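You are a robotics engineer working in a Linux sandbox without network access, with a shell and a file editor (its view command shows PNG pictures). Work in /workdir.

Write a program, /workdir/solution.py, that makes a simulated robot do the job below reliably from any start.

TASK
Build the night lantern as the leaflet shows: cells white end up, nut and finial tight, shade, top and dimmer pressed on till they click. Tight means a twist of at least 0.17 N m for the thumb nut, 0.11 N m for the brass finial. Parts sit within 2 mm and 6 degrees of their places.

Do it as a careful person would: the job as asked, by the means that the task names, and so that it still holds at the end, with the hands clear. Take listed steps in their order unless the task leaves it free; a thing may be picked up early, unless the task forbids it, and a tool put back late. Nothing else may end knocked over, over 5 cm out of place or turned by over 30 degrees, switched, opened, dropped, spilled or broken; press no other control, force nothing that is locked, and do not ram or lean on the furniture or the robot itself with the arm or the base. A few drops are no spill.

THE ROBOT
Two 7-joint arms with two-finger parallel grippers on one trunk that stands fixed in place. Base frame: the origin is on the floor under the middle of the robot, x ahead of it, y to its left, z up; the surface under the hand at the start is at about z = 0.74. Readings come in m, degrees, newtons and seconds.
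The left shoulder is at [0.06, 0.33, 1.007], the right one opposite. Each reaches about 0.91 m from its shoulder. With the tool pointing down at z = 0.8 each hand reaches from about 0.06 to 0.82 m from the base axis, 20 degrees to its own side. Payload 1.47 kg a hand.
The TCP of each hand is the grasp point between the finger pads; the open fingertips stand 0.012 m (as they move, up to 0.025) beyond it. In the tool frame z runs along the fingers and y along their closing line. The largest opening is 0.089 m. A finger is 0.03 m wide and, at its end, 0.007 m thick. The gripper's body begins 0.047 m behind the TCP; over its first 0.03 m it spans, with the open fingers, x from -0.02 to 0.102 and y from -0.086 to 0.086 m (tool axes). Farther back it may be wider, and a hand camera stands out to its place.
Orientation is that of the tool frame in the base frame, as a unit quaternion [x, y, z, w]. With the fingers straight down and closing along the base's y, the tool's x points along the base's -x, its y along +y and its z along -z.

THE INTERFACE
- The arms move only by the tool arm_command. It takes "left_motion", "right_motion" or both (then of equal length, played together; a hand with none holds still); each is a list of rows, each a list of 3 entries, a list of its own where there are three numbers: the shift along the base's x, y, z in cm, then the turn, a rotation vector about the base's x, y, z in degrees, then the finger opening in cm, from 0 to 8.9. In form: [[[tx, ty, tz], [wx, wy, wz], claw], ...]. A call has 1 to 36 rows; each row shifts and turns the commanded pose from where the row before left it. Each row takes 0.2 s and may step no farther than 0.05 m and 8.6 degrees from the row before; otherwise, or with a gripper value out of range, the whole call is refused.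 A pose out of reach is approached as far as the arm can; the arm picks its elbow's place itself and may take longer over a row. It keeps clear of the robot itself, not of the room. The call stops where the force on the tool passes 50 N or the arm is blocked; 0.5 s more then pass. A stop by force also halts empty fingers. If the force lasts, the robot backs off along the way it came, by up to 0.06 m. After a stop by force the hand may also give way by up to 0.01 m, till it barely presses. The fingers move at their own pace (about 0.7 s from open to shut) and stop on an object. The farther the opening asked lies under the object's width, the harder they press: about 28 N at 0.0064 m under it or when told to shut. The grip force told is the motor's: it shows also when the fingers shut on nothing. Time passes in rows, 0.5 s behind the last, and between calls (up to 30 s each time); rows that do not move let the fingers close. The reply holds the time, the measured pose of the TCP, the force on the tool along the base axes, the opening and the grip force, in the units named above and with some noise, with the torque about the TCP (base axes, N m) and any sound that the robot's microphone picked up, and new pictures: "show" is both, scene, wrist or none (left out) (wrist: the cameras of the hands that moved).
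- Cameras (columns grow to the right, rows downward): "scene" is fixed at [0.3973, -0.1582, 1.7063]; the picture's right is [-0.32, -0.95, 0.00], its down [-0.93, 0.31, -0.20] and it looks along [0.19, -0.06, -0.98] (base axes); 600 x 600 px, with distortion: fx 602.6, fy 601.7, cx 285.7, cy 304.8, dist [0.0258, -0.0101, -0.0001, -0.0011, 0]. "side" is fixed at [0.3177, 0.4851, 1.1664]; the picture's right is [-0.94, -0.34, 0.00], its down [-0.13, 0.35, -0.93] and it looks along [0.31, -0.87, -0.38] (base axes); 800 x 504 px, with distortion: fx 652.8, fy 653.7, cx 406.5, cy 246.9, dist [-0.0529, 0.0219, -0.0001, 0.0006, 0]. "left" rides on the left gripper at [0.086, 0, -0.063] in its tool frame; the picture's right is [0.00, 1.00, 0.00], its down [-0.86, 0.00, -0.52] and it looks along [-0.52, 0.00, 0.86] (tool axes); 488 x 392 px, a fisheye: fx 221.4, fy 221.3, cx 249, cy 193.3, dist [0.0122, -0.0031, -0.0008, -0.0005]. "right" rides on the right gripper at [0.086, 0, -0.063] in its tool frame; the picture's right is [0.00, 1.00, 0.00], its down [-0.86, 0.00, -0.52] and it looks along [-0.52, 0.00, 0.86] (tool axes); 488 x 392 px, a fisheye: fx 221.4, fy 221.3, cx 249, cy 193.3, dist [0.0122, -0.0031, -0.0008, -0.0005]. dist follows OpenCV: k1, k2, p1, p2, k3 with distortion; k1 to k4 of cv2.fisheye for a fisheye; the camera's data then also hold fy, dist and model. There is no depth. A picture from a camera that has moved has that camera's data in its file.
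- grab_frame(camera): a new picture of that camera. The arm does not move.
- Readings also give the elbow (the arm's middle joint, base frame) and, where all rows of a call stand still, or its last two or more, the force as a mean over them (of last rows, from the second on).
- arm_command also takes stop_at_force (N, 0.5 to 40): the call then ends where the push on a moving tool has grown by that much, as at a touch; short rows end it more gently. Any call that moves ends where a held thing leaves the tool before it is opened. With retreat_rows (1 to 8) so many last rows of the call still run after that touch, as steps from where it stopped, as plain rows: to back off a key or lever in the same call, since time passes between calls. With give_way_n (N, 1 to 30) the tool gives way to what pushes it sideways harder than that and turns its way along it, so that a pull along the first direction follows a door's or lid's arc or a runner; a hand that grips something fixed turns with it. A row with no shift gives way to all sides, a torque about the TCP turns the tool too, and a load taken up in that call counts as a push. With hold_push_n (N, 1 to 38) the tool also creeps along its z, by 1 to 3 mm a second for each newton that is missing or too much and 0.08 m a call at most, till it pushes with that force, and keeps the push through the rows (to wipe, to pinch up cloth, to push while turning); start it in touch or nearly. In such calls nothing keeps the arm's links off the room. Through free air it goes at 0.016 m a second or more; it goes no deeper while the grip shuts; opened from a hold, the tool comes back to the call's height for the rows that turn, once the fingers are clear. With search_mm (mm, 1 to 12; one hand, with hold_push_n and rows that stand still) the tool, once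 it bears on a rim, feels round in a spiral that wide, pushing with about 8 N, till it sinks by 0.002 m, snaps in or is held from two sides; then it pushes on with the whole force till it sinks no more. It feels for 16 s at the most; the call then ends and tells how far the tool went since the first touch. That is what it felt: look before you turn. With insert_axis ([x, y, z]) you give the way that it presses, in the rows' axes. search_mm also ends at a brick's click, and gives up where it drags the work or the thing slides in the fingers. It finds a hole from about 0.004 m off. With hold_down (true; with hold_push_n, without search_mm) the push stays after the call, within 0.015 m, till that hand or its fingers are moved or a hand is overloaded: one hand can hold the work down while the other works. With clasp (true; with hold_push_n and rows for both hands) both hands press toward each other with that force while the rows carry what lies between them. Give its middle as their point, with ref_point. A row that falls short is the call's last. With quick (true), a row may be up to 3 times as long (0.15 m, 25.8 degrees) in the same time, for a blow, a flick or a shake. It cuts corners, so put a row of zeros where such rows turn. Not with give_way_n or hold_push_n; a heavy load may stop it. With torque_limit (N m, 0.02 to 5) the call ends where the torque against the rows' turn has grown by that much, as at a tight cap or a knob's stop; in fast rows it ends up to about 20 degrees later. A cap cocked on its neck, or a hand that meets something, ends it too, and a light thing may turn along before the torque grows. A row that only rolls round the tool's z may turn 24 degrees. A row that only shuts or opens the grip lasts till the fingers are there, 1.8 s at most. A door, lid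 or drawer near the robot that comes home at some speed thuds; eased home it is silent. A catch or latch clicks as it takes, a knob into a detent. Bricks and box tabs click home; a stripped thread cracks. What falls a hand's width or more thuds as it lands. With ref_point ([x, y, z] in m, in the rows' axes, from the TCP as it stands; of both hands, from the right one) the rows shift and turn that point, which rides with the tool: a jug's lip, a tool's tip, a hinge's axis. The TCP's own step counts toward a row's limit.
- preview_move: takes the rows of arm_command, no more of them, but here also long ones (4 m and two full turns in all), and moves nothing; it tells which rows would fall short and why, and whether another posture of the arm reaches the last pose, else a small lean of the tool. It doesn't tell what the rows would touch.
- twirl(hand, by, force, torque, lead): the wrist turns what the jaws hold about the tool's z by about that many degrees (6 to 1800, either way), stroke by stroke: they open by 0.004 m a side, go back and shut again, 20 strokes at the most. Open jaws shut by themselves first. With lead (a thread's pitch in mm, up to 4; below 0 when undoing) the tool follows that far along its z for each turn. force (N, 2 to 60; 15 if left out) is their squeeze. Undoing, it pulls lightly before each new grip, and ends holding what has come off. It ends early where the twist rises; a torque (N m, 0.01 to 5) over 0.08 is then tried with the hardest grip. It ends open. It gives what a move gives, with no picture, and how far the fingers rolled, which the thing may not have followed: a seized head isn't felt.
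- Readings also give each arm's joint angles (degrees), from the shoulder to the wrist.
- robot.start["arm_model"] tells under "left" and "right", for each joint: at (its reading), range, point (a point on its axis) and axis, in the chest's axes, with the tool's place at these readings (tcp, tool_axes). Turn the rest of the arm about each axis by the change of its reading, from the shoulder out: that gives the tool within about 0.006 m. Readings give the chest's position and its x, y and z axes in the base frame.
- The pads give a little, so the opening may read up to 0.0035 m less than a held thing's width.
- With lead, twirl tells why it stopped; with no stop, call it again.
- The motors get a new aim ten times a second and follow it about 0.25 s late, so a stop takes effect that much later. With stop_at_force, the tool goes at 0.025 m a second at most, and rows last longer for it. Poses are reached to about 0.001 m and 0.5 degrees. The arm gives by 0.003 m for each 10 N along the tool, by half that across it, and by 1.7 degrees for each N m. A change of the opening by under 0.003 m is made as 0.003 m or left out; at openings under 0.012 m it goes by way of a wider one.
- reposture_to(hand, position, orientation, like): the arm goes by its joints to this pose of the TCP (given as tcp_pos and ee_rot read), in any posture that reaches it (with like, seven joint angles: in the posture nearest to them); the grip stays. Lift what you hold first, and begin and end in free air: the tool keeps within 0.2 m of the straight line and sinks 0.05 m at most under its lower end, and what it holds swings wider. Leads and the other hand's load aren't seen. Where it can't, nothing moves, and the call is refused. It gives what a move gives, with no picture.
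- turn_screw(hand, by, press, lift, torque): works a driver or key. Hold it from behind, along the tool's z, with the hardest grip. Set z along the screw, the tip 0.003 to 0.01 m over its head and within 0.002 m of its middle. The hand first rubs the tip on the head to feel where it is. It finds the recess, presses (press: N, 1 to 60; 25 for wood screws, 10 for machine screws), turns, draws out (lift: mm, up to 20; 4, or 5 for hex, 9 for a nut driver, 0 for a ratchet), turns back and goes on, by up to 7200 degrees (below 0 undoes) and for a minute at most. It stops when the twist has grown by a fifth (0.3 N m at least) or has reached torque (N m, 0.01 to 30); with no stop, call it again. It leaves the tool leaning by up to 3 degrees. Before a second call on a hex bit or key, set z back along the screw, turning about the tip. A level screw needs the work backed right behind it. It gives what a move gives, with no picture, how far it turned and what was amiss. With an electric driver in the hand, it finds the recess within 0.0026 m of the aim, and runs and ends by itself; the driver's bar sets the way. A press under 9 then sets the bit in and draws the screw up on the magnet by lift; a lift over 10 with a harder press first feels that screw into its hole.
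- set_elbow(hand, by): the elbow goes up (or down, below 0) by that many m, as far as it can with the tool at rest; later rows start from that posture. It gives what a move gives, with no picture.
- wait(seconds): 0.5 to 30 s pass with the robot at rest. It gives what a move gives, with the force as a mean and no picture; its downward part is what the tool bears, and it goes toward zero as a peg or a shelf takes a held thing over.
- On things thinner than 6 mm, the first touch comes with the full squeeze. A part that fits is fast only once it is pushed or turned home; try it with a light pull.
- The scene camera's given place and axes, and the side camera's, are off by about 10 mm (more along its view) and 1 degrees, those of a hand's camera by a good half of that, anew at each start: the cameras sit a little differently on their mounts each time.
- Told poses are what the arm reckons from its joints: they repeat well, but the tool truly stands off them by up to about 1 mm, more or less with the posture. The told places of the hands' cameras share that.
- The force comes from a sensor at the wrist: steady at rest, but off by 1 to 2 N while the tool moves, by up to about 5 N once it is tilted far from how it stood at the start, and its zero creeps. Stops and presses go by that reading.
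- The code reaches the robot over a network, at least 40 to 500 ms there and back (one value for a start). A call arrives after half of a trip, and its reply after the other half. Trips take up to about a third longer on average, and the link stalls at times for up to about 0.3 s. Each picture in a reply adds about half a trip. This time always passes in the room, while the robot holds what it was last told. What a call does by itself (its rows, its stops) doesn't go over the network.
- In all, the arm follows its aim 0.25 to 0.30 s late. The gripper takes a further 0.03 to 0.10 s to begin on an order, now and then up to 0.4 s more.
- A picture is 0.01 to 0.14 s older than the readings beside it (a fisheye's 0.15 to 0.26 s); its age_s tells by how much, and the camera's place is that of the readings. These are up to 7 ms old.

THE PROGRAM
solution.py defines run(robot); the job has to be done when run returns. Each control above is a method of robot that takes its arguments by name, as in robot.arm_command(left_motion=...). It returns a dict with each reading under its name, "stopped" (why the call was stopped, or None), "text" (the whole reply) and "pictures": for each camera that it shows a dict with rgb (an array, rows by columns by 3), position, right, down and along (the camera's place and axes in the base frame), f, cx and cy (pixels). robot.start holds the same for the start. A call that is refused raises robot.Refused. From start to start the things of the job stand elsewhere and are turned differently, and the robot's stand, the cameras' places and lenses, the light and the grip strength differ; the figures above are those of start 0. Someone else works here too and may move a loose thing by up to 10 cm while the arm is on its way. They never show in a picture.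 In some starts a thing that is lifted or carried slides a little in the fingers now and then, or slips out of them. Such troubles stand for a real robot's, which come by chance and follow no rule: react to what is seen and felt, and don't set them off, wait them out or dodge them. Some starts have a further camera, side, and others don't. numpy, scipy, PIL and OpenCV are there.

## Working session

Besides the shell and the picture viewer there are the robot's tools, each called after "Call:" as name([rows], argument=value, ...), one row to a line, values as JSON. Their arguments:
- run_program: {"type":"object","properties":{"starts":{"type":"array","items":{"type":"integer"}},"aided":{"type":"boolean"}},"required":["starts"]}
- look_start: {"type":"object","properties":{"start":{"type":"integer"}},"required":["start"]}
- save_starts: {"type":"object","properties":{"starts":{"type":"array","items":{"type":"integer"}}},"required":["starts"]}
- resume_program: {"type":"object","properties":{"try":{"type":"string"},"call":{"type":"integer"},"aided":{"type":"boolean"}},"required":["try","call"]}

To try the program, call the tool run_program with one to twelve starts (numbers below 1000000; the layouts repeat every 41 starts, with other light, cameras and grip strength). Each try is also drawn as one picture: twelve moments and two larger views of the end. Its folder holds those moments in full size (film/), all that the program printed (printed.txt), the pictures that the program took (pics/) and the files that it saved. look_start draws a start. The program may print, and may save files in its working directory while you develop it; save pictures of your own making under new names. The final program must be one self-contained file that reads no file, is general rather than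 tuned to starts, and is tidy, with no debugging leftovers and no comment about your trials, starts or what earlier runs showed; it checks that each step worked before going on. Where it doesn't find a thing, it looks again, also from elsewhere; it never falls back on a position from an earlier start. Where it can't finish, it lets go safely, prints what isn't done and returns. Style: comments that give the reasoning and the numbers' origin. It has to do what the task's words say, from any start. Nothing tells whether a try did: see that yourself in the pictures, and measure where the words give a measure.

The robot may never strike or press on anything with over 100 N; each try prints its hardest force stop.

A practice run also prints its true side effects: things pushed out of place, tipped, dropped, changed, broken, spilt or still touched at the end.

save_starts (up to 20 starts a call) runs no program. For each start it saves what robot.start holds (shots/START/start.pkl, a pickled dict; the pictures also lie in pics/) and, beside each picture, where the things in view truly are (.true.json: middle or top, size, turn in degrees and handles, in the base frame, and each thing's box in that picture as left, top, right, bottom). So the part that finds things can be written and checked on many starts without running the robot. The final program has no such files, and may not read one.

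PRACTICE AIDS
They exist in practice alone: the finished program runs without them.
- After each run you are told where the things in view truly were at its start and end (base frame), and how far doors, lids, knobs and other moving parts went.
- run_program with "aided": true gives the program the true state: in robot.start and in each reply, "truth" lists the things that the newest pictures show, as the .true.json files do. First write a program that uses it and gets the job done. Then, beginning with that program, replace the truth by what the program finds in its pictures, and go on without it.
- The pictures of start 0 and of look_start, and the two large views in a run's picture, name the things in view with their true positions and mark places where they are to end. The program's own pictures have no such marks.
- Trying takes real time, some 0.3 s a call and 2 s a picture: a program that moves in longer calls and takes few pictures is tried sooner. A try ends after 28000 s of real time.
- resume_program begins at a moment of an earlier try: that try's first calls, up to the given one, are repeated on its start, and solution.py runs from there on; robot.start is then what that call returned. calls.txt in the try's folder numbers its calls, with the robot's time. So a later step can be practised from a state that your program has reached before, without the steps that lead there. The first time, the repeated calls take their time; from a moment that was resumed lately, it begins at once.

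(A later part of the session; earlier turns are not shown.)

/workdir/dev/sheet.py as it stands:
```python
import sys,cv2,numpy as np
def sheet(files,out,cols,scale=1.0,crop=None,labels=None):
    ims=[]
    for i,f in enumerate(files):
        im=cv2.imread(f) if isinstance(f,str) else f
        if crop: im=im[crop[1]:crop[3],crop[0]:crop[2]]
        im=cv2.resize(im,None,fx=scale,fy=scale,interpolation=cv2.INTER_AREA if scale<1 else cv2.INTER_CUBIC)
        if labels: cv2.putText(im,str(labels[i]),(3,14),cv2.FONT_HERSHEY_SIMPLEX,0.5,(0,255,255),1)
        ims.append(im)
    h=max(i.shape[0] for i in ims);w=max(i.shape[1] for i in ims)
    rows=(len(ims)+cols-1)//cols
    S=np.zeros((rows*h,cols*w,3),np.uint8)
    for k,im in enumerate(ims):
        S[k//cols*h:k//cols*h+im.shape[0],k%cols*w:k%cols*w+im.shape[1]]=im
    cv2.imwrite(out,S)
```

View /workdir/view/s1.png

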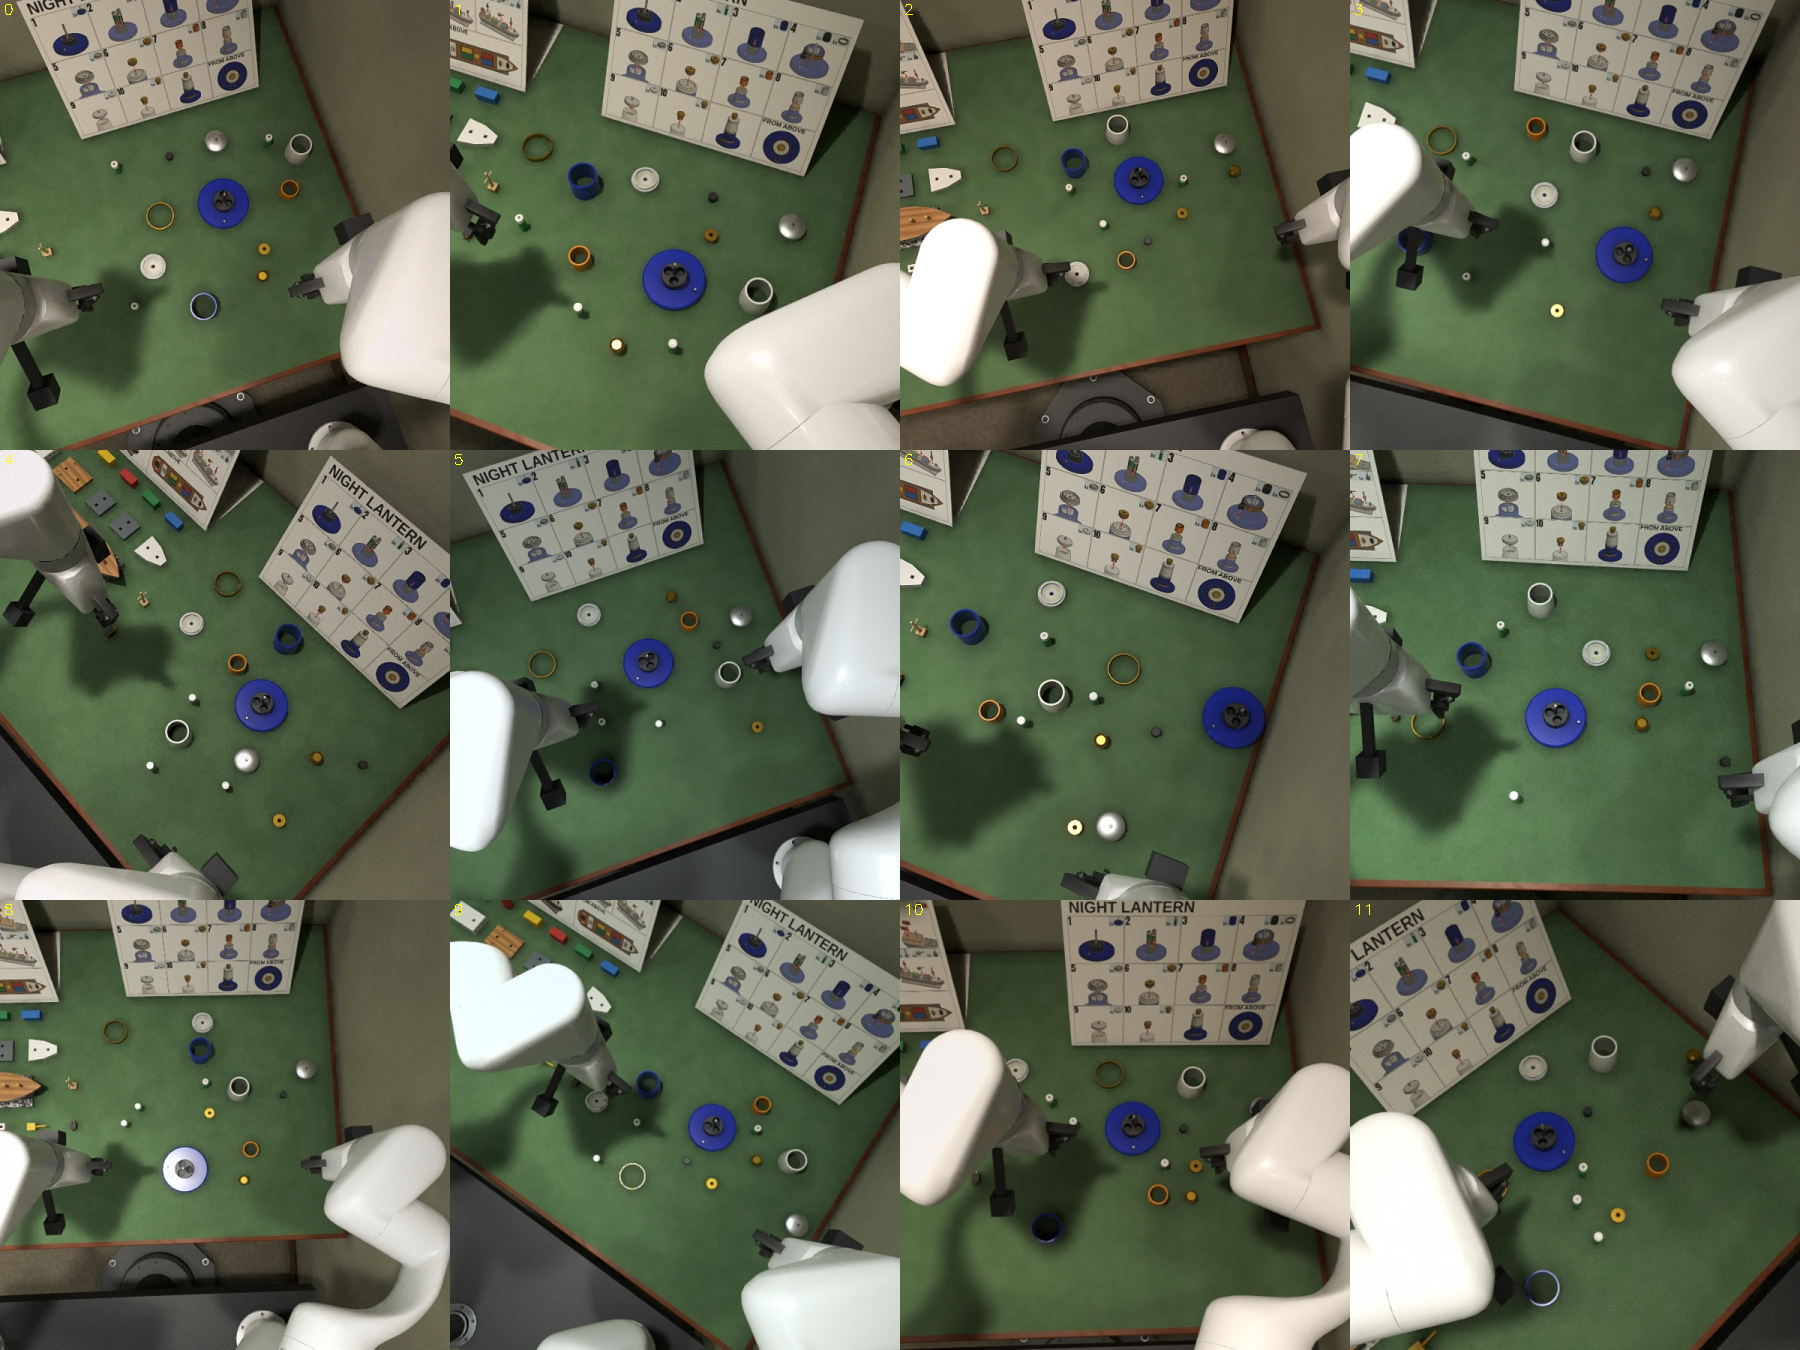

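View /workdir/view/s2.png

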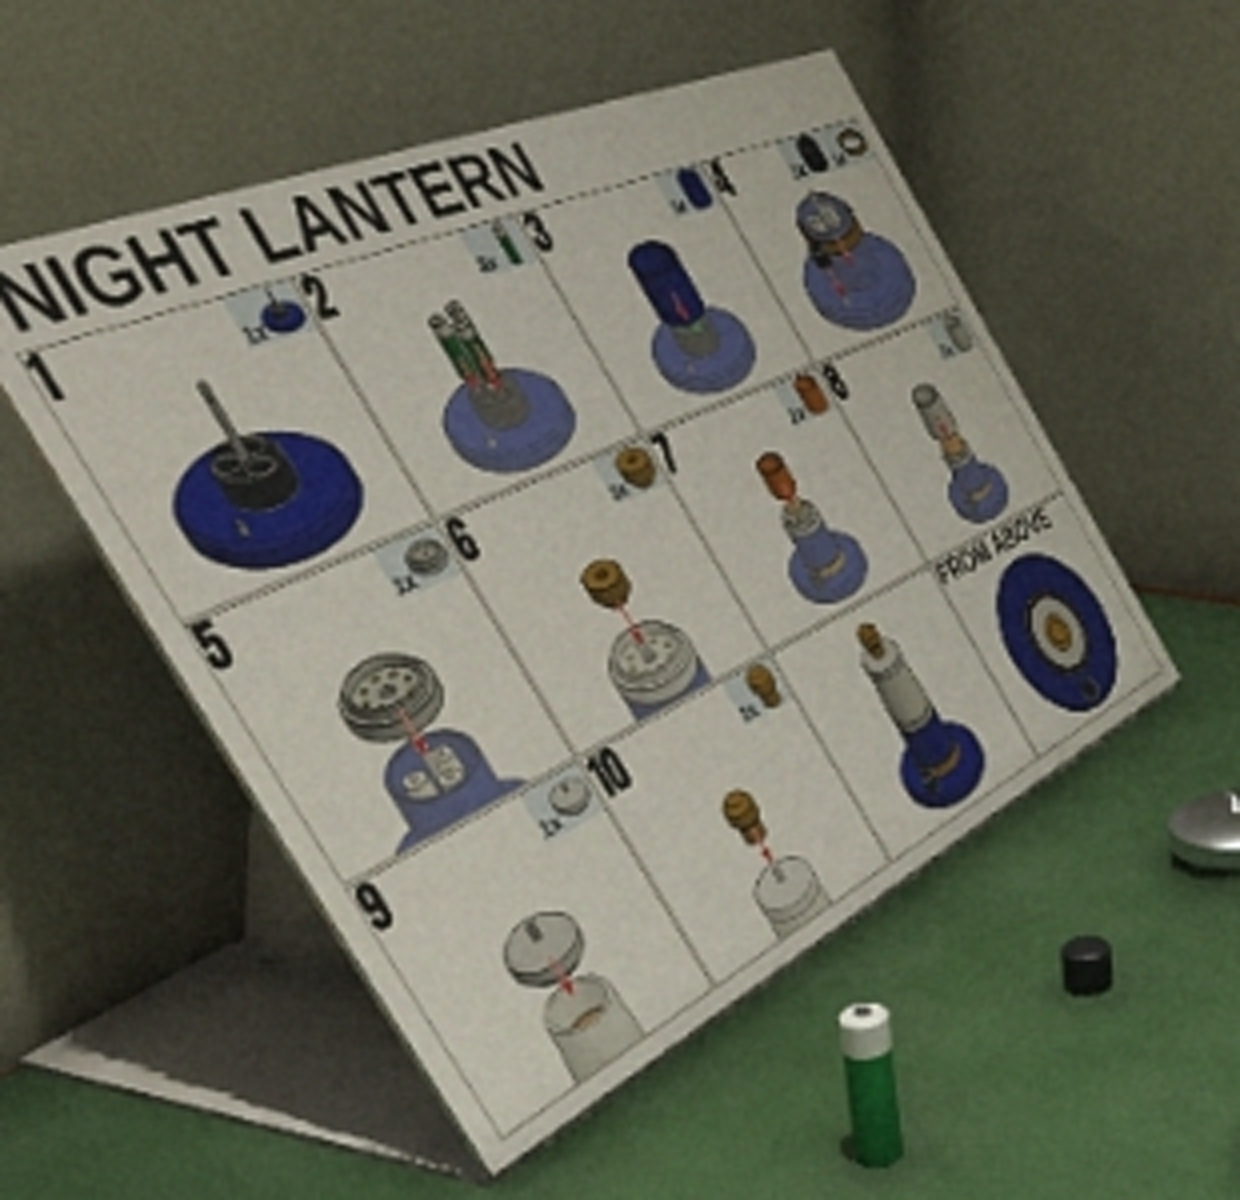

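```bash
cd /workdir; cat > dev/base0.py <<'E'
import numpy as np, cv2, pickle, time
from scipy.spatial.transform import Rotation as Rot
DOWN=np.array([[-1.,0,0],[0,1,0],[0,0,-1]])
def ori(yaw=0,lean=0):
    return Rot.from_euler('z',yaw,degrees=True).as_matrix()@Rot.from_euler('y',lean,degrees=True).as_matrix()@DOWN
class B:
    def __init__(s,robot):
        s.r=robot; s.last=robot.start; s.grip={h:min(8.9,robot.start[h+'_gripper_width']*100) for h in('left','right')}; s.log=[]
        s.truth=robot.start.get('truth')
    def pose(s,h): return np.array(s.last[h+'_tcp_pos']),Rot.from_quat(s.last[h+'_ee_rot']).as_matrix()
    def note(s,r,tag=''):
        s.last=r
        if r.get('truth'): s.truth=r['truth']
        return r
    def go(s,h,p=None,R=None,grip=None,step=0.04,still=0,**kw):
        p0,R0=s.pose(h)
        p=p0 if p is None else np.array(p,float); R=R0 if R is None else R
        if grip is not None: s.grip[h]=grip
        d=p-p0; w=Rot.from_matrix(R@R0.T).as_rotvec(degrees=True)
        n=int(max(1,np.ceil(np.linalg.norm(d)/step),np.ceil(np.linalg.norm(w)/8)))
        rows=[[list(d*100/n),list(w/n),s.grip[h]] for _ in range(n)]+[[[0,0,0],[0,0,0],s.grip[h]]]*still
        while rows:
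            r=s.note(s.r.arm_command(**{h+'_motion':rows[:36]},**kw)); rows=rows[36:]
            if r['stopped']: print('STOP',r['stopped']); break
        return r
    def snap(s,cam,tag):
        r=s.r.grab_frame(camera=cam)
        s.log.append(dict(tag=tag,cam=cam,pic=r['pictures'][cam],read={k:v for k,v in s.last.items() if k not in('pictures','text')},truth=r.get('truth')))
        return r
    def save(s): pickle.dump(s.log,open('log.pkl','wb'))
E
cat dev/base0.py > solution.py; cat >> solution.py <<'E'
def run(robot):
    b=B(robot)
    print(robot.start['truth'])
    T=robot.start['truth']
    T=T['things'] if isinstance(T,dict) else T
    r=b.go('left',[0.40,0.3,1.05])
    print(r['text']); print(r.keys())
    h='right'
    for i,y in enumerate([-0.2,-0.37]):
        b.go(h,[0.78,y,0.98],ori(0,-20),still=1); r=b.snap(h,'leaf%d'%i)
        print(b.pose(h))
    print(r['text']); print(r.keys())
    b.go(h,[0.6,-0.27,0.95],ori(0,0))
    for t in T:
        if t['name'] in('anchor winch','foremast','deck crane') or t['centre'][0]>0.755: continue
        x,y,_=t['centre']; top=t['foot_top_z'][1]
        b.go(h,[x,y,0.88],ori(0,0))
        b.go(h,[x,y,top+0.02],still=1); b.snap(h,t['name'])
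        print(t['name'],b.pose(h)[0]-[x,y,top+0.02],b.last['time_s'])
        b.go(h,[x,y,0.88])
    b.save()
E
```

```text
(no output)
```

Call:
run_program(starts=[0], aided=true)

```text
start 0: the program ran to its end; ended at 85 s after 54 calls; force stops 1, the hardest at 50 N; side effects: none; picture: runs/003_start0/film.png
truly, at the start (base frame, m): lantern foot middle [0.614, -0.27, 0.783], turned -105.0 degrees; green cell middle [0.458, -0.032, 0.765], turned 168.0 degrees; green cell middle [0.757, -0.073, 0.765], turned 27.0 degrees; green cell middle [0.714, -0.406, 0.765], turned 47.0 degrees; battery barrel middle [0.415, -0.163, 0.766], turned 163.0 degrees; brass collar middle [0.628, -0.132, 0.746], turned 92.0 degrees; light plate middle [0.528, -0.086, 0.747], turned 132.0 degrees; amber filter middle [0.596, -0.414, 0.757], turned -159.0 degrees; thumb nut middle [0.491, -0.322, 0.748], turned 175.0 degrees; lantern shade middle [0.677, -0.465, 0.766], turned 4.0 degrees; lantern top middle [0.754, -0.3, 0.753], turned 81.0 degrees; brass finial middle [0.438, -0.298, 0.754], turned 63.0 degrees; dimmer cap middle [0.753, -0.19, 0.747], turned -52.0 degrees; anchor winch middle [0.525, 0.115, 0.747], turned -90.0 degrees; foremast middle [0.625, 0.115, 0.771], turned -90.0 degrees; deck crane middle [0.525, 0.2, 0.755], turned -90.0 degrees
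truly, at the end (base frame, m): lantern foot middle [0.614, -0.27, 0.783], turned -105.0 degrees; green cell middle [0.458, -0.032, 0.765], turned 168.0 degrees; green cell middle [0.757, -0.073, 0.765], turned 27.0 degrees; green cell middle [0.714, -0.406, 0.765], turned 47.0 degrees; battery barrel middle [0.415, -0.163, 0.766], turned 163.0 degrees; brass collar middle [0.628, -0.132, 0.746], turned 92.0 degrees; light plate middle [0.528, -0.086, 0.747], turned 132.0 degrees; amber filter middle [0.596, -0.414, 0.757], turned -159.0 degrees; thumb nut middle [0.491, -0.322, 0.748], turned 175.0 degrees; lantern shade middle [0.677, -0.465, 0.766], turned 4.0 degrees; lantern top middle [0.754, -0.3, 0.753], turned 81.0 degrees; brass finial middle [0.438, -0.298, 0.754], turned 63.0 degrees; dimmer cap middle [0.684, -0.243, 0.747], turned -58.0 degrees; lantern leaflet middle [0.949, -0.225, 0.873], turned -90.0 degrees; crane tower middle [0.525, 0.28, 0.755], turned -90.0 degrees; deck crane middle [0.525, 0.2, 0.755], turned -90.0 degrees
re': [0.525, 0.2, 0.755], 'size': [0.051, 0.018, 0.03], 'yaw': -90.0, 'tilt': 0, 'foot_top_z': [0.74, 0.77]}]
time_s: 2.4
left_tcp_pos: [0.3989, 0.3004, 1.0498]
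left_ee_rot: [0.0, 1.0, -0.002, 0.001]
left_contact_force: [-0.1, 0.0, 0.4]
left_moment: [-0.01, 0.0, -0.01]
left_gripper_width: 0.0888
left_grasp_force: 0.1
left_joint angles: [14.3, -27.5, -7.5, 129.2, -3.4, 78.1, -171.7]
left_elbow: [-0.025, 0.359, 1.2911]
right_tcp_pos: [0.3879, -0.3491, 1.1128]
right_ee_rot: [-0.002, 1.0, 0.0, -0.001]
right_contact_force: [-0.2, -0.1, 0.2]
right_moment: [0.01, -0.02, 0.01]
right_gripper_width: 0.0888
right_grasp_force: 0.0
right_joint angles: [-64.7, -41.5, 38.9, 117.9, 24.7, 96.2, 149.1]
right_elbow: [0.0202, -0.1679, 1.2529]
left joints allow a turn about the tool's z of: [80.0, -360.0]
chest position: [-0.0001, 0.0001, 1.0068]
chest axes: [[1.0, 0.0001, 0.0], [-0.0001, 1.0, 0.0], [0.0, 0.0, 1.0]]
dict_keys(['stopped', 'text', 'time_s', 'left_tcp_pos', 'left_ee_rot', 'left_contact_force', 'left_moment', 'left_gripper_width', 'left_grasp_force', 'left_joint angles', 'left_elbow', 'right_tcp_pos', 'right_ee_rot', 'right_contact_force', 'right_moment', 'right_gripper_width', 'right_grasp_force', 'right_joint angles', 'right_elbow', "left joints allow a turn about the tool's z of", 'chest position', 'chest axes', 'truth', 'pictures'])
(array([ 0.7802, -0.2008,  0.9796]), array([[-0.94081299,  0.0042848 ,  0.33889904],
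       [ 0.00359667,  0.99999   , -0.00265849],
       [-0.33890704, -0.00128224, -0.94081899]]))
(array([ 0.7804, -0.3691,  0.9806]), array([[-9.37314048e-01, -1.96881509e-03,  3.48480271e-01],
       [-1.96881509e-03,  9.99997999e-01,  3.54146617e-04],
       [-3.48480271e-01, -3.54146617e-04, -9.37316049e-01]]))
taken
dict_keys(['stopped', 'text', 'taken', 'truth', 'pictures'])
lantern foot [-0.0003 -0.0003  0.0008] 14.1
green cell [-0.0003  0.0005 -0.0012] 19.6
green cell [-0.0009 -0.0019 -0.0005] 27.7
battery barrel [-0.0002 -0.0005 -0.0004] 33.9
brass collar [-0.0002 -0.0006  0.0005] 40.3
light plate [ 1.e-04  5.e-04 -8.e-04] 46.4
amber filter [-0.0004  0.0004  0.0003] 53.0
thumb nut [ 6.e-04  2.e-04 -1.e-04] 58.6
STOP stopped in row 3 (right hand): the force on the tool passed its limit at 50 N (the readings are from after the stop); the commanded pose is now the measured one
lantern shade [0.0017 0.0013 0.0118] 64.1
lantern top [-1.e-04  0.e+00  0.e+00] 69.5
brass finial [0.0006 0.     0.0008] 76.4
dimmer cap [ 0.0006 -0.002  -0.0002] 82.9
```

```bash
cd /workdir; ls runs/003_start0 runs/003_start0/pics runs/003_start0/film; cat runs/003_start0/calls.txt | head -12
python3 -c "
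import sys;sys.path.insert(0,'dev')
from sheet import *
import pickle,glob
L=pickle.load(open(glob.glob('runs/003_start0/**/log.pkl',recursive=True)[0],'rb'))
ims=[l['pic']['rgb'][:,:,::-1].copy() for l in L]
sheet([np.rot90(i,2).copy() for i in ims[:2]],'view/a.png',2,2.0)
sheet(ims[2:],'view/b.png',4,2.0,crop=(130,110,370,330),labels=[l['tag'] for l in L[2:]])
"
```

```text
runs/003_start0:
calls.txt
film
film.png
log.pkl
pics
printed.txt
solution.py

runs/003_start0/film:
00_0s.png
01_6s.png
02_18s.png
03_25s.png
04_32s.png
05_39s.png
06_51s.png
07_57s.png
08_63s.png
09_68s.png
10_81s.png
11_85s.png

runs/003_start0/pics:
000_left.json
000_left.png
000_right.json
000_right.png
000_scene.json
000_scene.png
000_side.json
000_side.png
004_right.json
004_right.png
006_right.json
006_right.png
011_right.json
011_right.png
016_right.json
016_right.png
021_right.json
021_right.png
026_right.json
026_right.png
031_right.json
031_right.png
036_right.json
036_right.png
041_right.json
041_right.png
046_right.json
046_right.png
051_right.json
051_right.png
056_right.json
056_right.png
061_right.json
061_right.png
066_right.json
066_right.png
1 2.4 s arm_command
2 5.9 s arm_command
3 6.2 s grab_frame
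4 8.6 s arm_command
5 9.0 s grab_frame
6 11.4 s arm_command
7 12.8 s arm_command
8 14.1 s arm_command
9 14.4 s grab_frame
10 15.6 s arm_command
11 18.1 s arm_command
12 19.6 s arm_command
```

View /workdir/view/a.png

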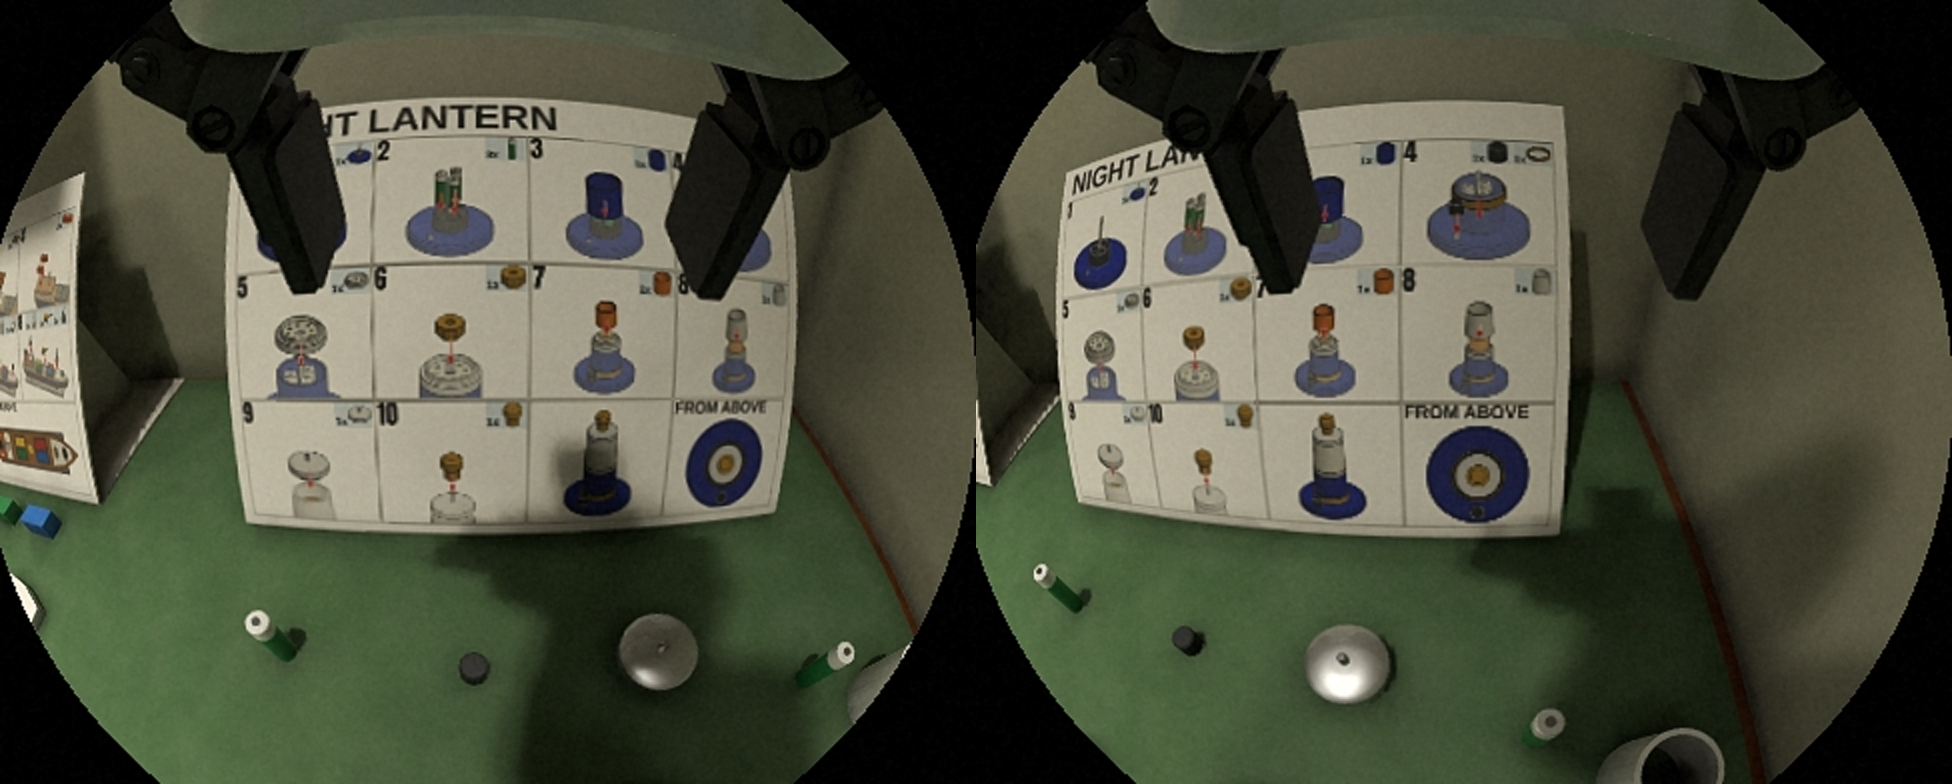

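View /workdir/view/b.png

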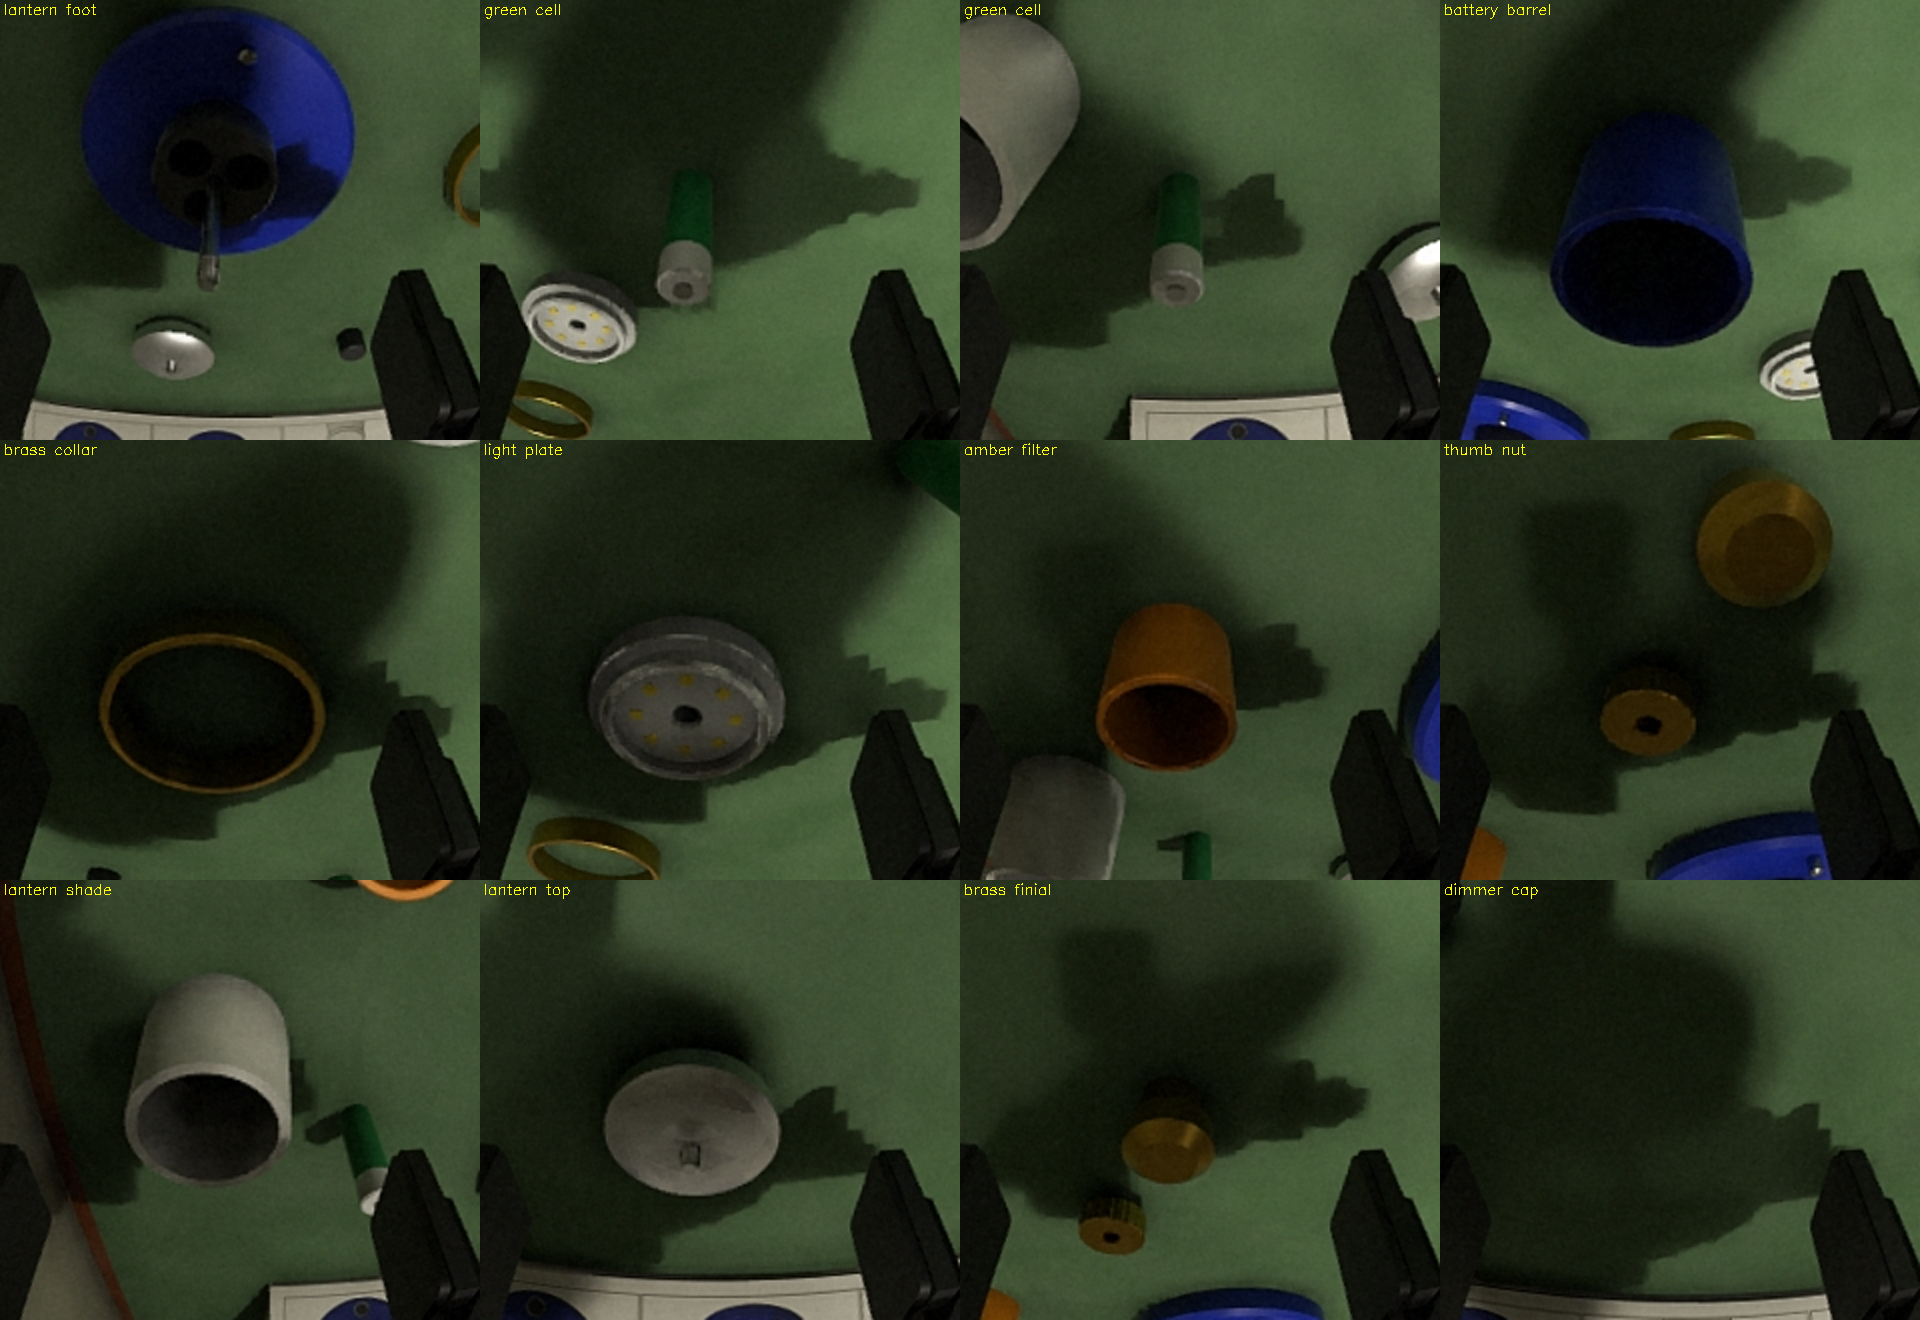

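View /workdir/runs/003_start0/film.png

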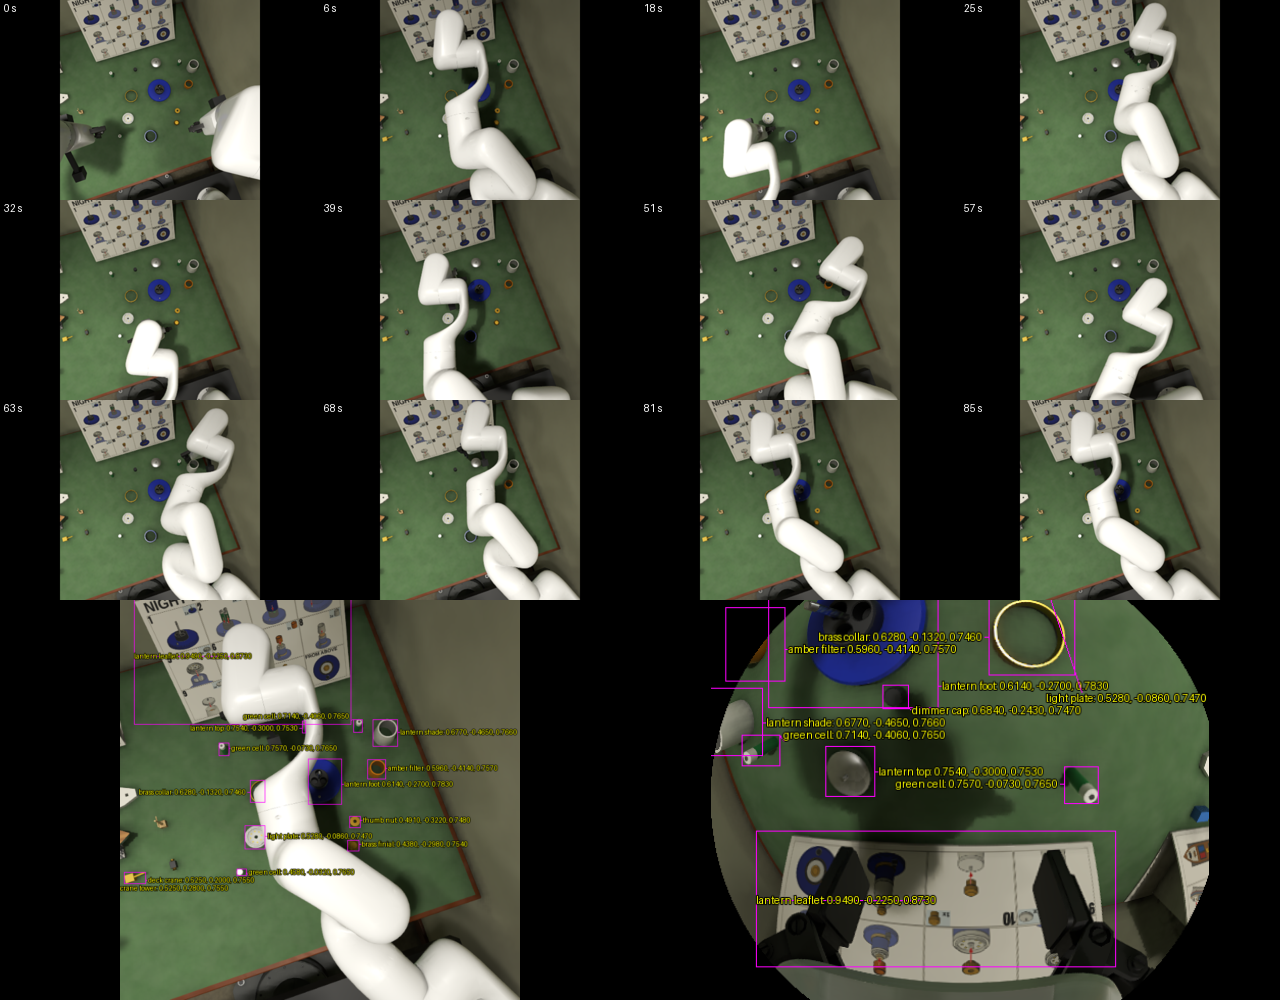

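```bash
cd /workdir; python3 -c "
import sys;sys.path.insert(0,'dev')
from sheet import *
import pickle,glob
L=pickle.load(open('runs/003_start0/log.pkl','rb'))
for l in L:
    r=l['read']
    print(l['tag'],r['right_tcp_pos'],r['right_contact_force'],r['right_moment'],r['right_joint angles'],r['right_elbow'])
print([t for l in L for t in l['truth'] if 'leaflet' in t['name']][:1])
print(L[3]['pic'].keys(), L[3]['pic']['position'],L[3]['pic']['along'])
sheet(['runs/003_start0/film/08_63s.png',L[10]['pic']['rgb'][:,:,::-1].copy()],'view/a.png',2,1.3)
"
```

```text
leaf0 [0.7802, -0.2008, 0.9796] [-0.1, -0.5, 0.2] [0.06, 0.01, 0.04] [-136.5, -55.0, 116.9, 62.5, 50.2, 66.8, 170.5] [0.276, -0.1891, 1.1562]
leaf1 [0.7804, -0.3691, 0.9806] [-0.4, -0.3, 0.2] [0.04, -0.04, 0.02] [-149.2, -50.5, 119.8, 68.4, 51.4, 64.5, 153.7] [0.292, -0.2449, 1.1729]
lantern foot [0.6137, -0.2703, 0.8478] [0.1, 0.1, 0.4] [-0.02, 0.02, 0.01] [-121.9, -44.8, 115.4, 102.3, 45.4, 63.7, 157.2] [0.2183, -0.1661, 1.1991]
green cell [0.4577, -0.0315, 0.8088] [-0.2, 0.1, -0.1] [-0.01, -0.03, 0.01] [-74.7, -66.4, 95.8, 115.8, 70.4, 75.0, 173.7] [0.0389, -0.0551, 1.1189]
green cell [0.7131, -0.4079, 0.8095] [-0.1, -0.3, 0.1] [0.05, -0.01, 0.01] [-149.5, -71.7, 107.9, 70.1, 66.4, 80.7, 145.0] [0.3289, -0.2291, 1.084]
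battery barrel [0.4148, -0.1635, 0.8116] [-0.2, 0.1, -0.3] [-0.01, -0.01, 0.02] [-67.8, -66.3, 87.2, 138.2, 71.7, 74.2, 156.3] [0.007, -0.0628, 1.127]
brass collar [0.6278, -0.1326, 0.7725] [-0.4, 0.1, 0.1] [-0.01, -0.05, 0.02] [-111.9, -72.2, 105.6, 89.5, 71.4, 75.7, 163.3] [0.212, -0.0858, 1.0829]
light plate [0.5281, -0.0855, 0.7732] [-0.3, -0.1, 0.1] [0.02, -0.04, 0.01] [-90.3, -69.5, 101.7, 109.2, 73.7, 72.8, 164.9] [0.1129, -0.052, 1.1]
amber filter [0.5956, -0.4136, 0.7943] [0.0, 0.1, 0.2] [0.0, 0.01, 0.01] [-129.7, -63.6, 104.1, 105.8, 66.9, 70.9, 132.0] [0.27, -0.1557, 1.1261]
thumb nut [0.4916, -0.3218, 0.7759] [0.0, 0.2, 0.0] [-0.03, 0.0, 0.02] [-101.6, -62.2, 98.0, 130.5, 72.4, 66.8, 133.8] [0.164, -0.0831, 1.1371]
lantern shade [0.6787, -0.4637, 0.8238] [-1.0, 1.5, -0.1] [-0.05, -0.05, -0.06] [-149.4, -67.4, 107.5, 78.9, 63.2, 78.5, 138.1] [0.3242, -0.2319, 1.1049]
lantern top [0.7539, -0.3, 0.786] [-0.4, -0.3, 0.3] [0.05, -0.05, 0.0] [-150.2, -77.1, 111.1, 53.4, 66.8, 81.7, 160.3] [0.336, -0.228, 1.0541]
brass finial [0.4386, -0.298, 0.7888] [-0.5, -0.1, 0.6] [0.01, -0.06, 0.01] [-87.4, -57.7, 92.2, 141.4, 70.2, 64.2, 136.6] [0.1011, -0.0789, 1.1619]
dimmer cap [0.7536, -0.192, 0.7748] [-0.4, -0.3, 0.3] [0.05, -0.05, 0.02] [-144.6, -86.1, 96.3, 44.5, 82.4, 88.5, 170.9] [0.3289, -0.2031, 1.0209]
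[{'name': 'lantern leaflet', 'centre': [0.949, -0.225, 0.873], 'size': [0.42, 0.193, 0.265], 'yaw': -90.0, 'tilt': 0, 'foot_top_z': [0.74, 1.005]}]
dict_keys(['position', 'right', 'down', 'along', 'f', 'cx', 'cy', 'fy', 'dist', 'model', 'age_s', 'rgb']) [ 0.3714 -0.0305  0.8722] [ 0.5181 -0.0059 -0.8552]
```

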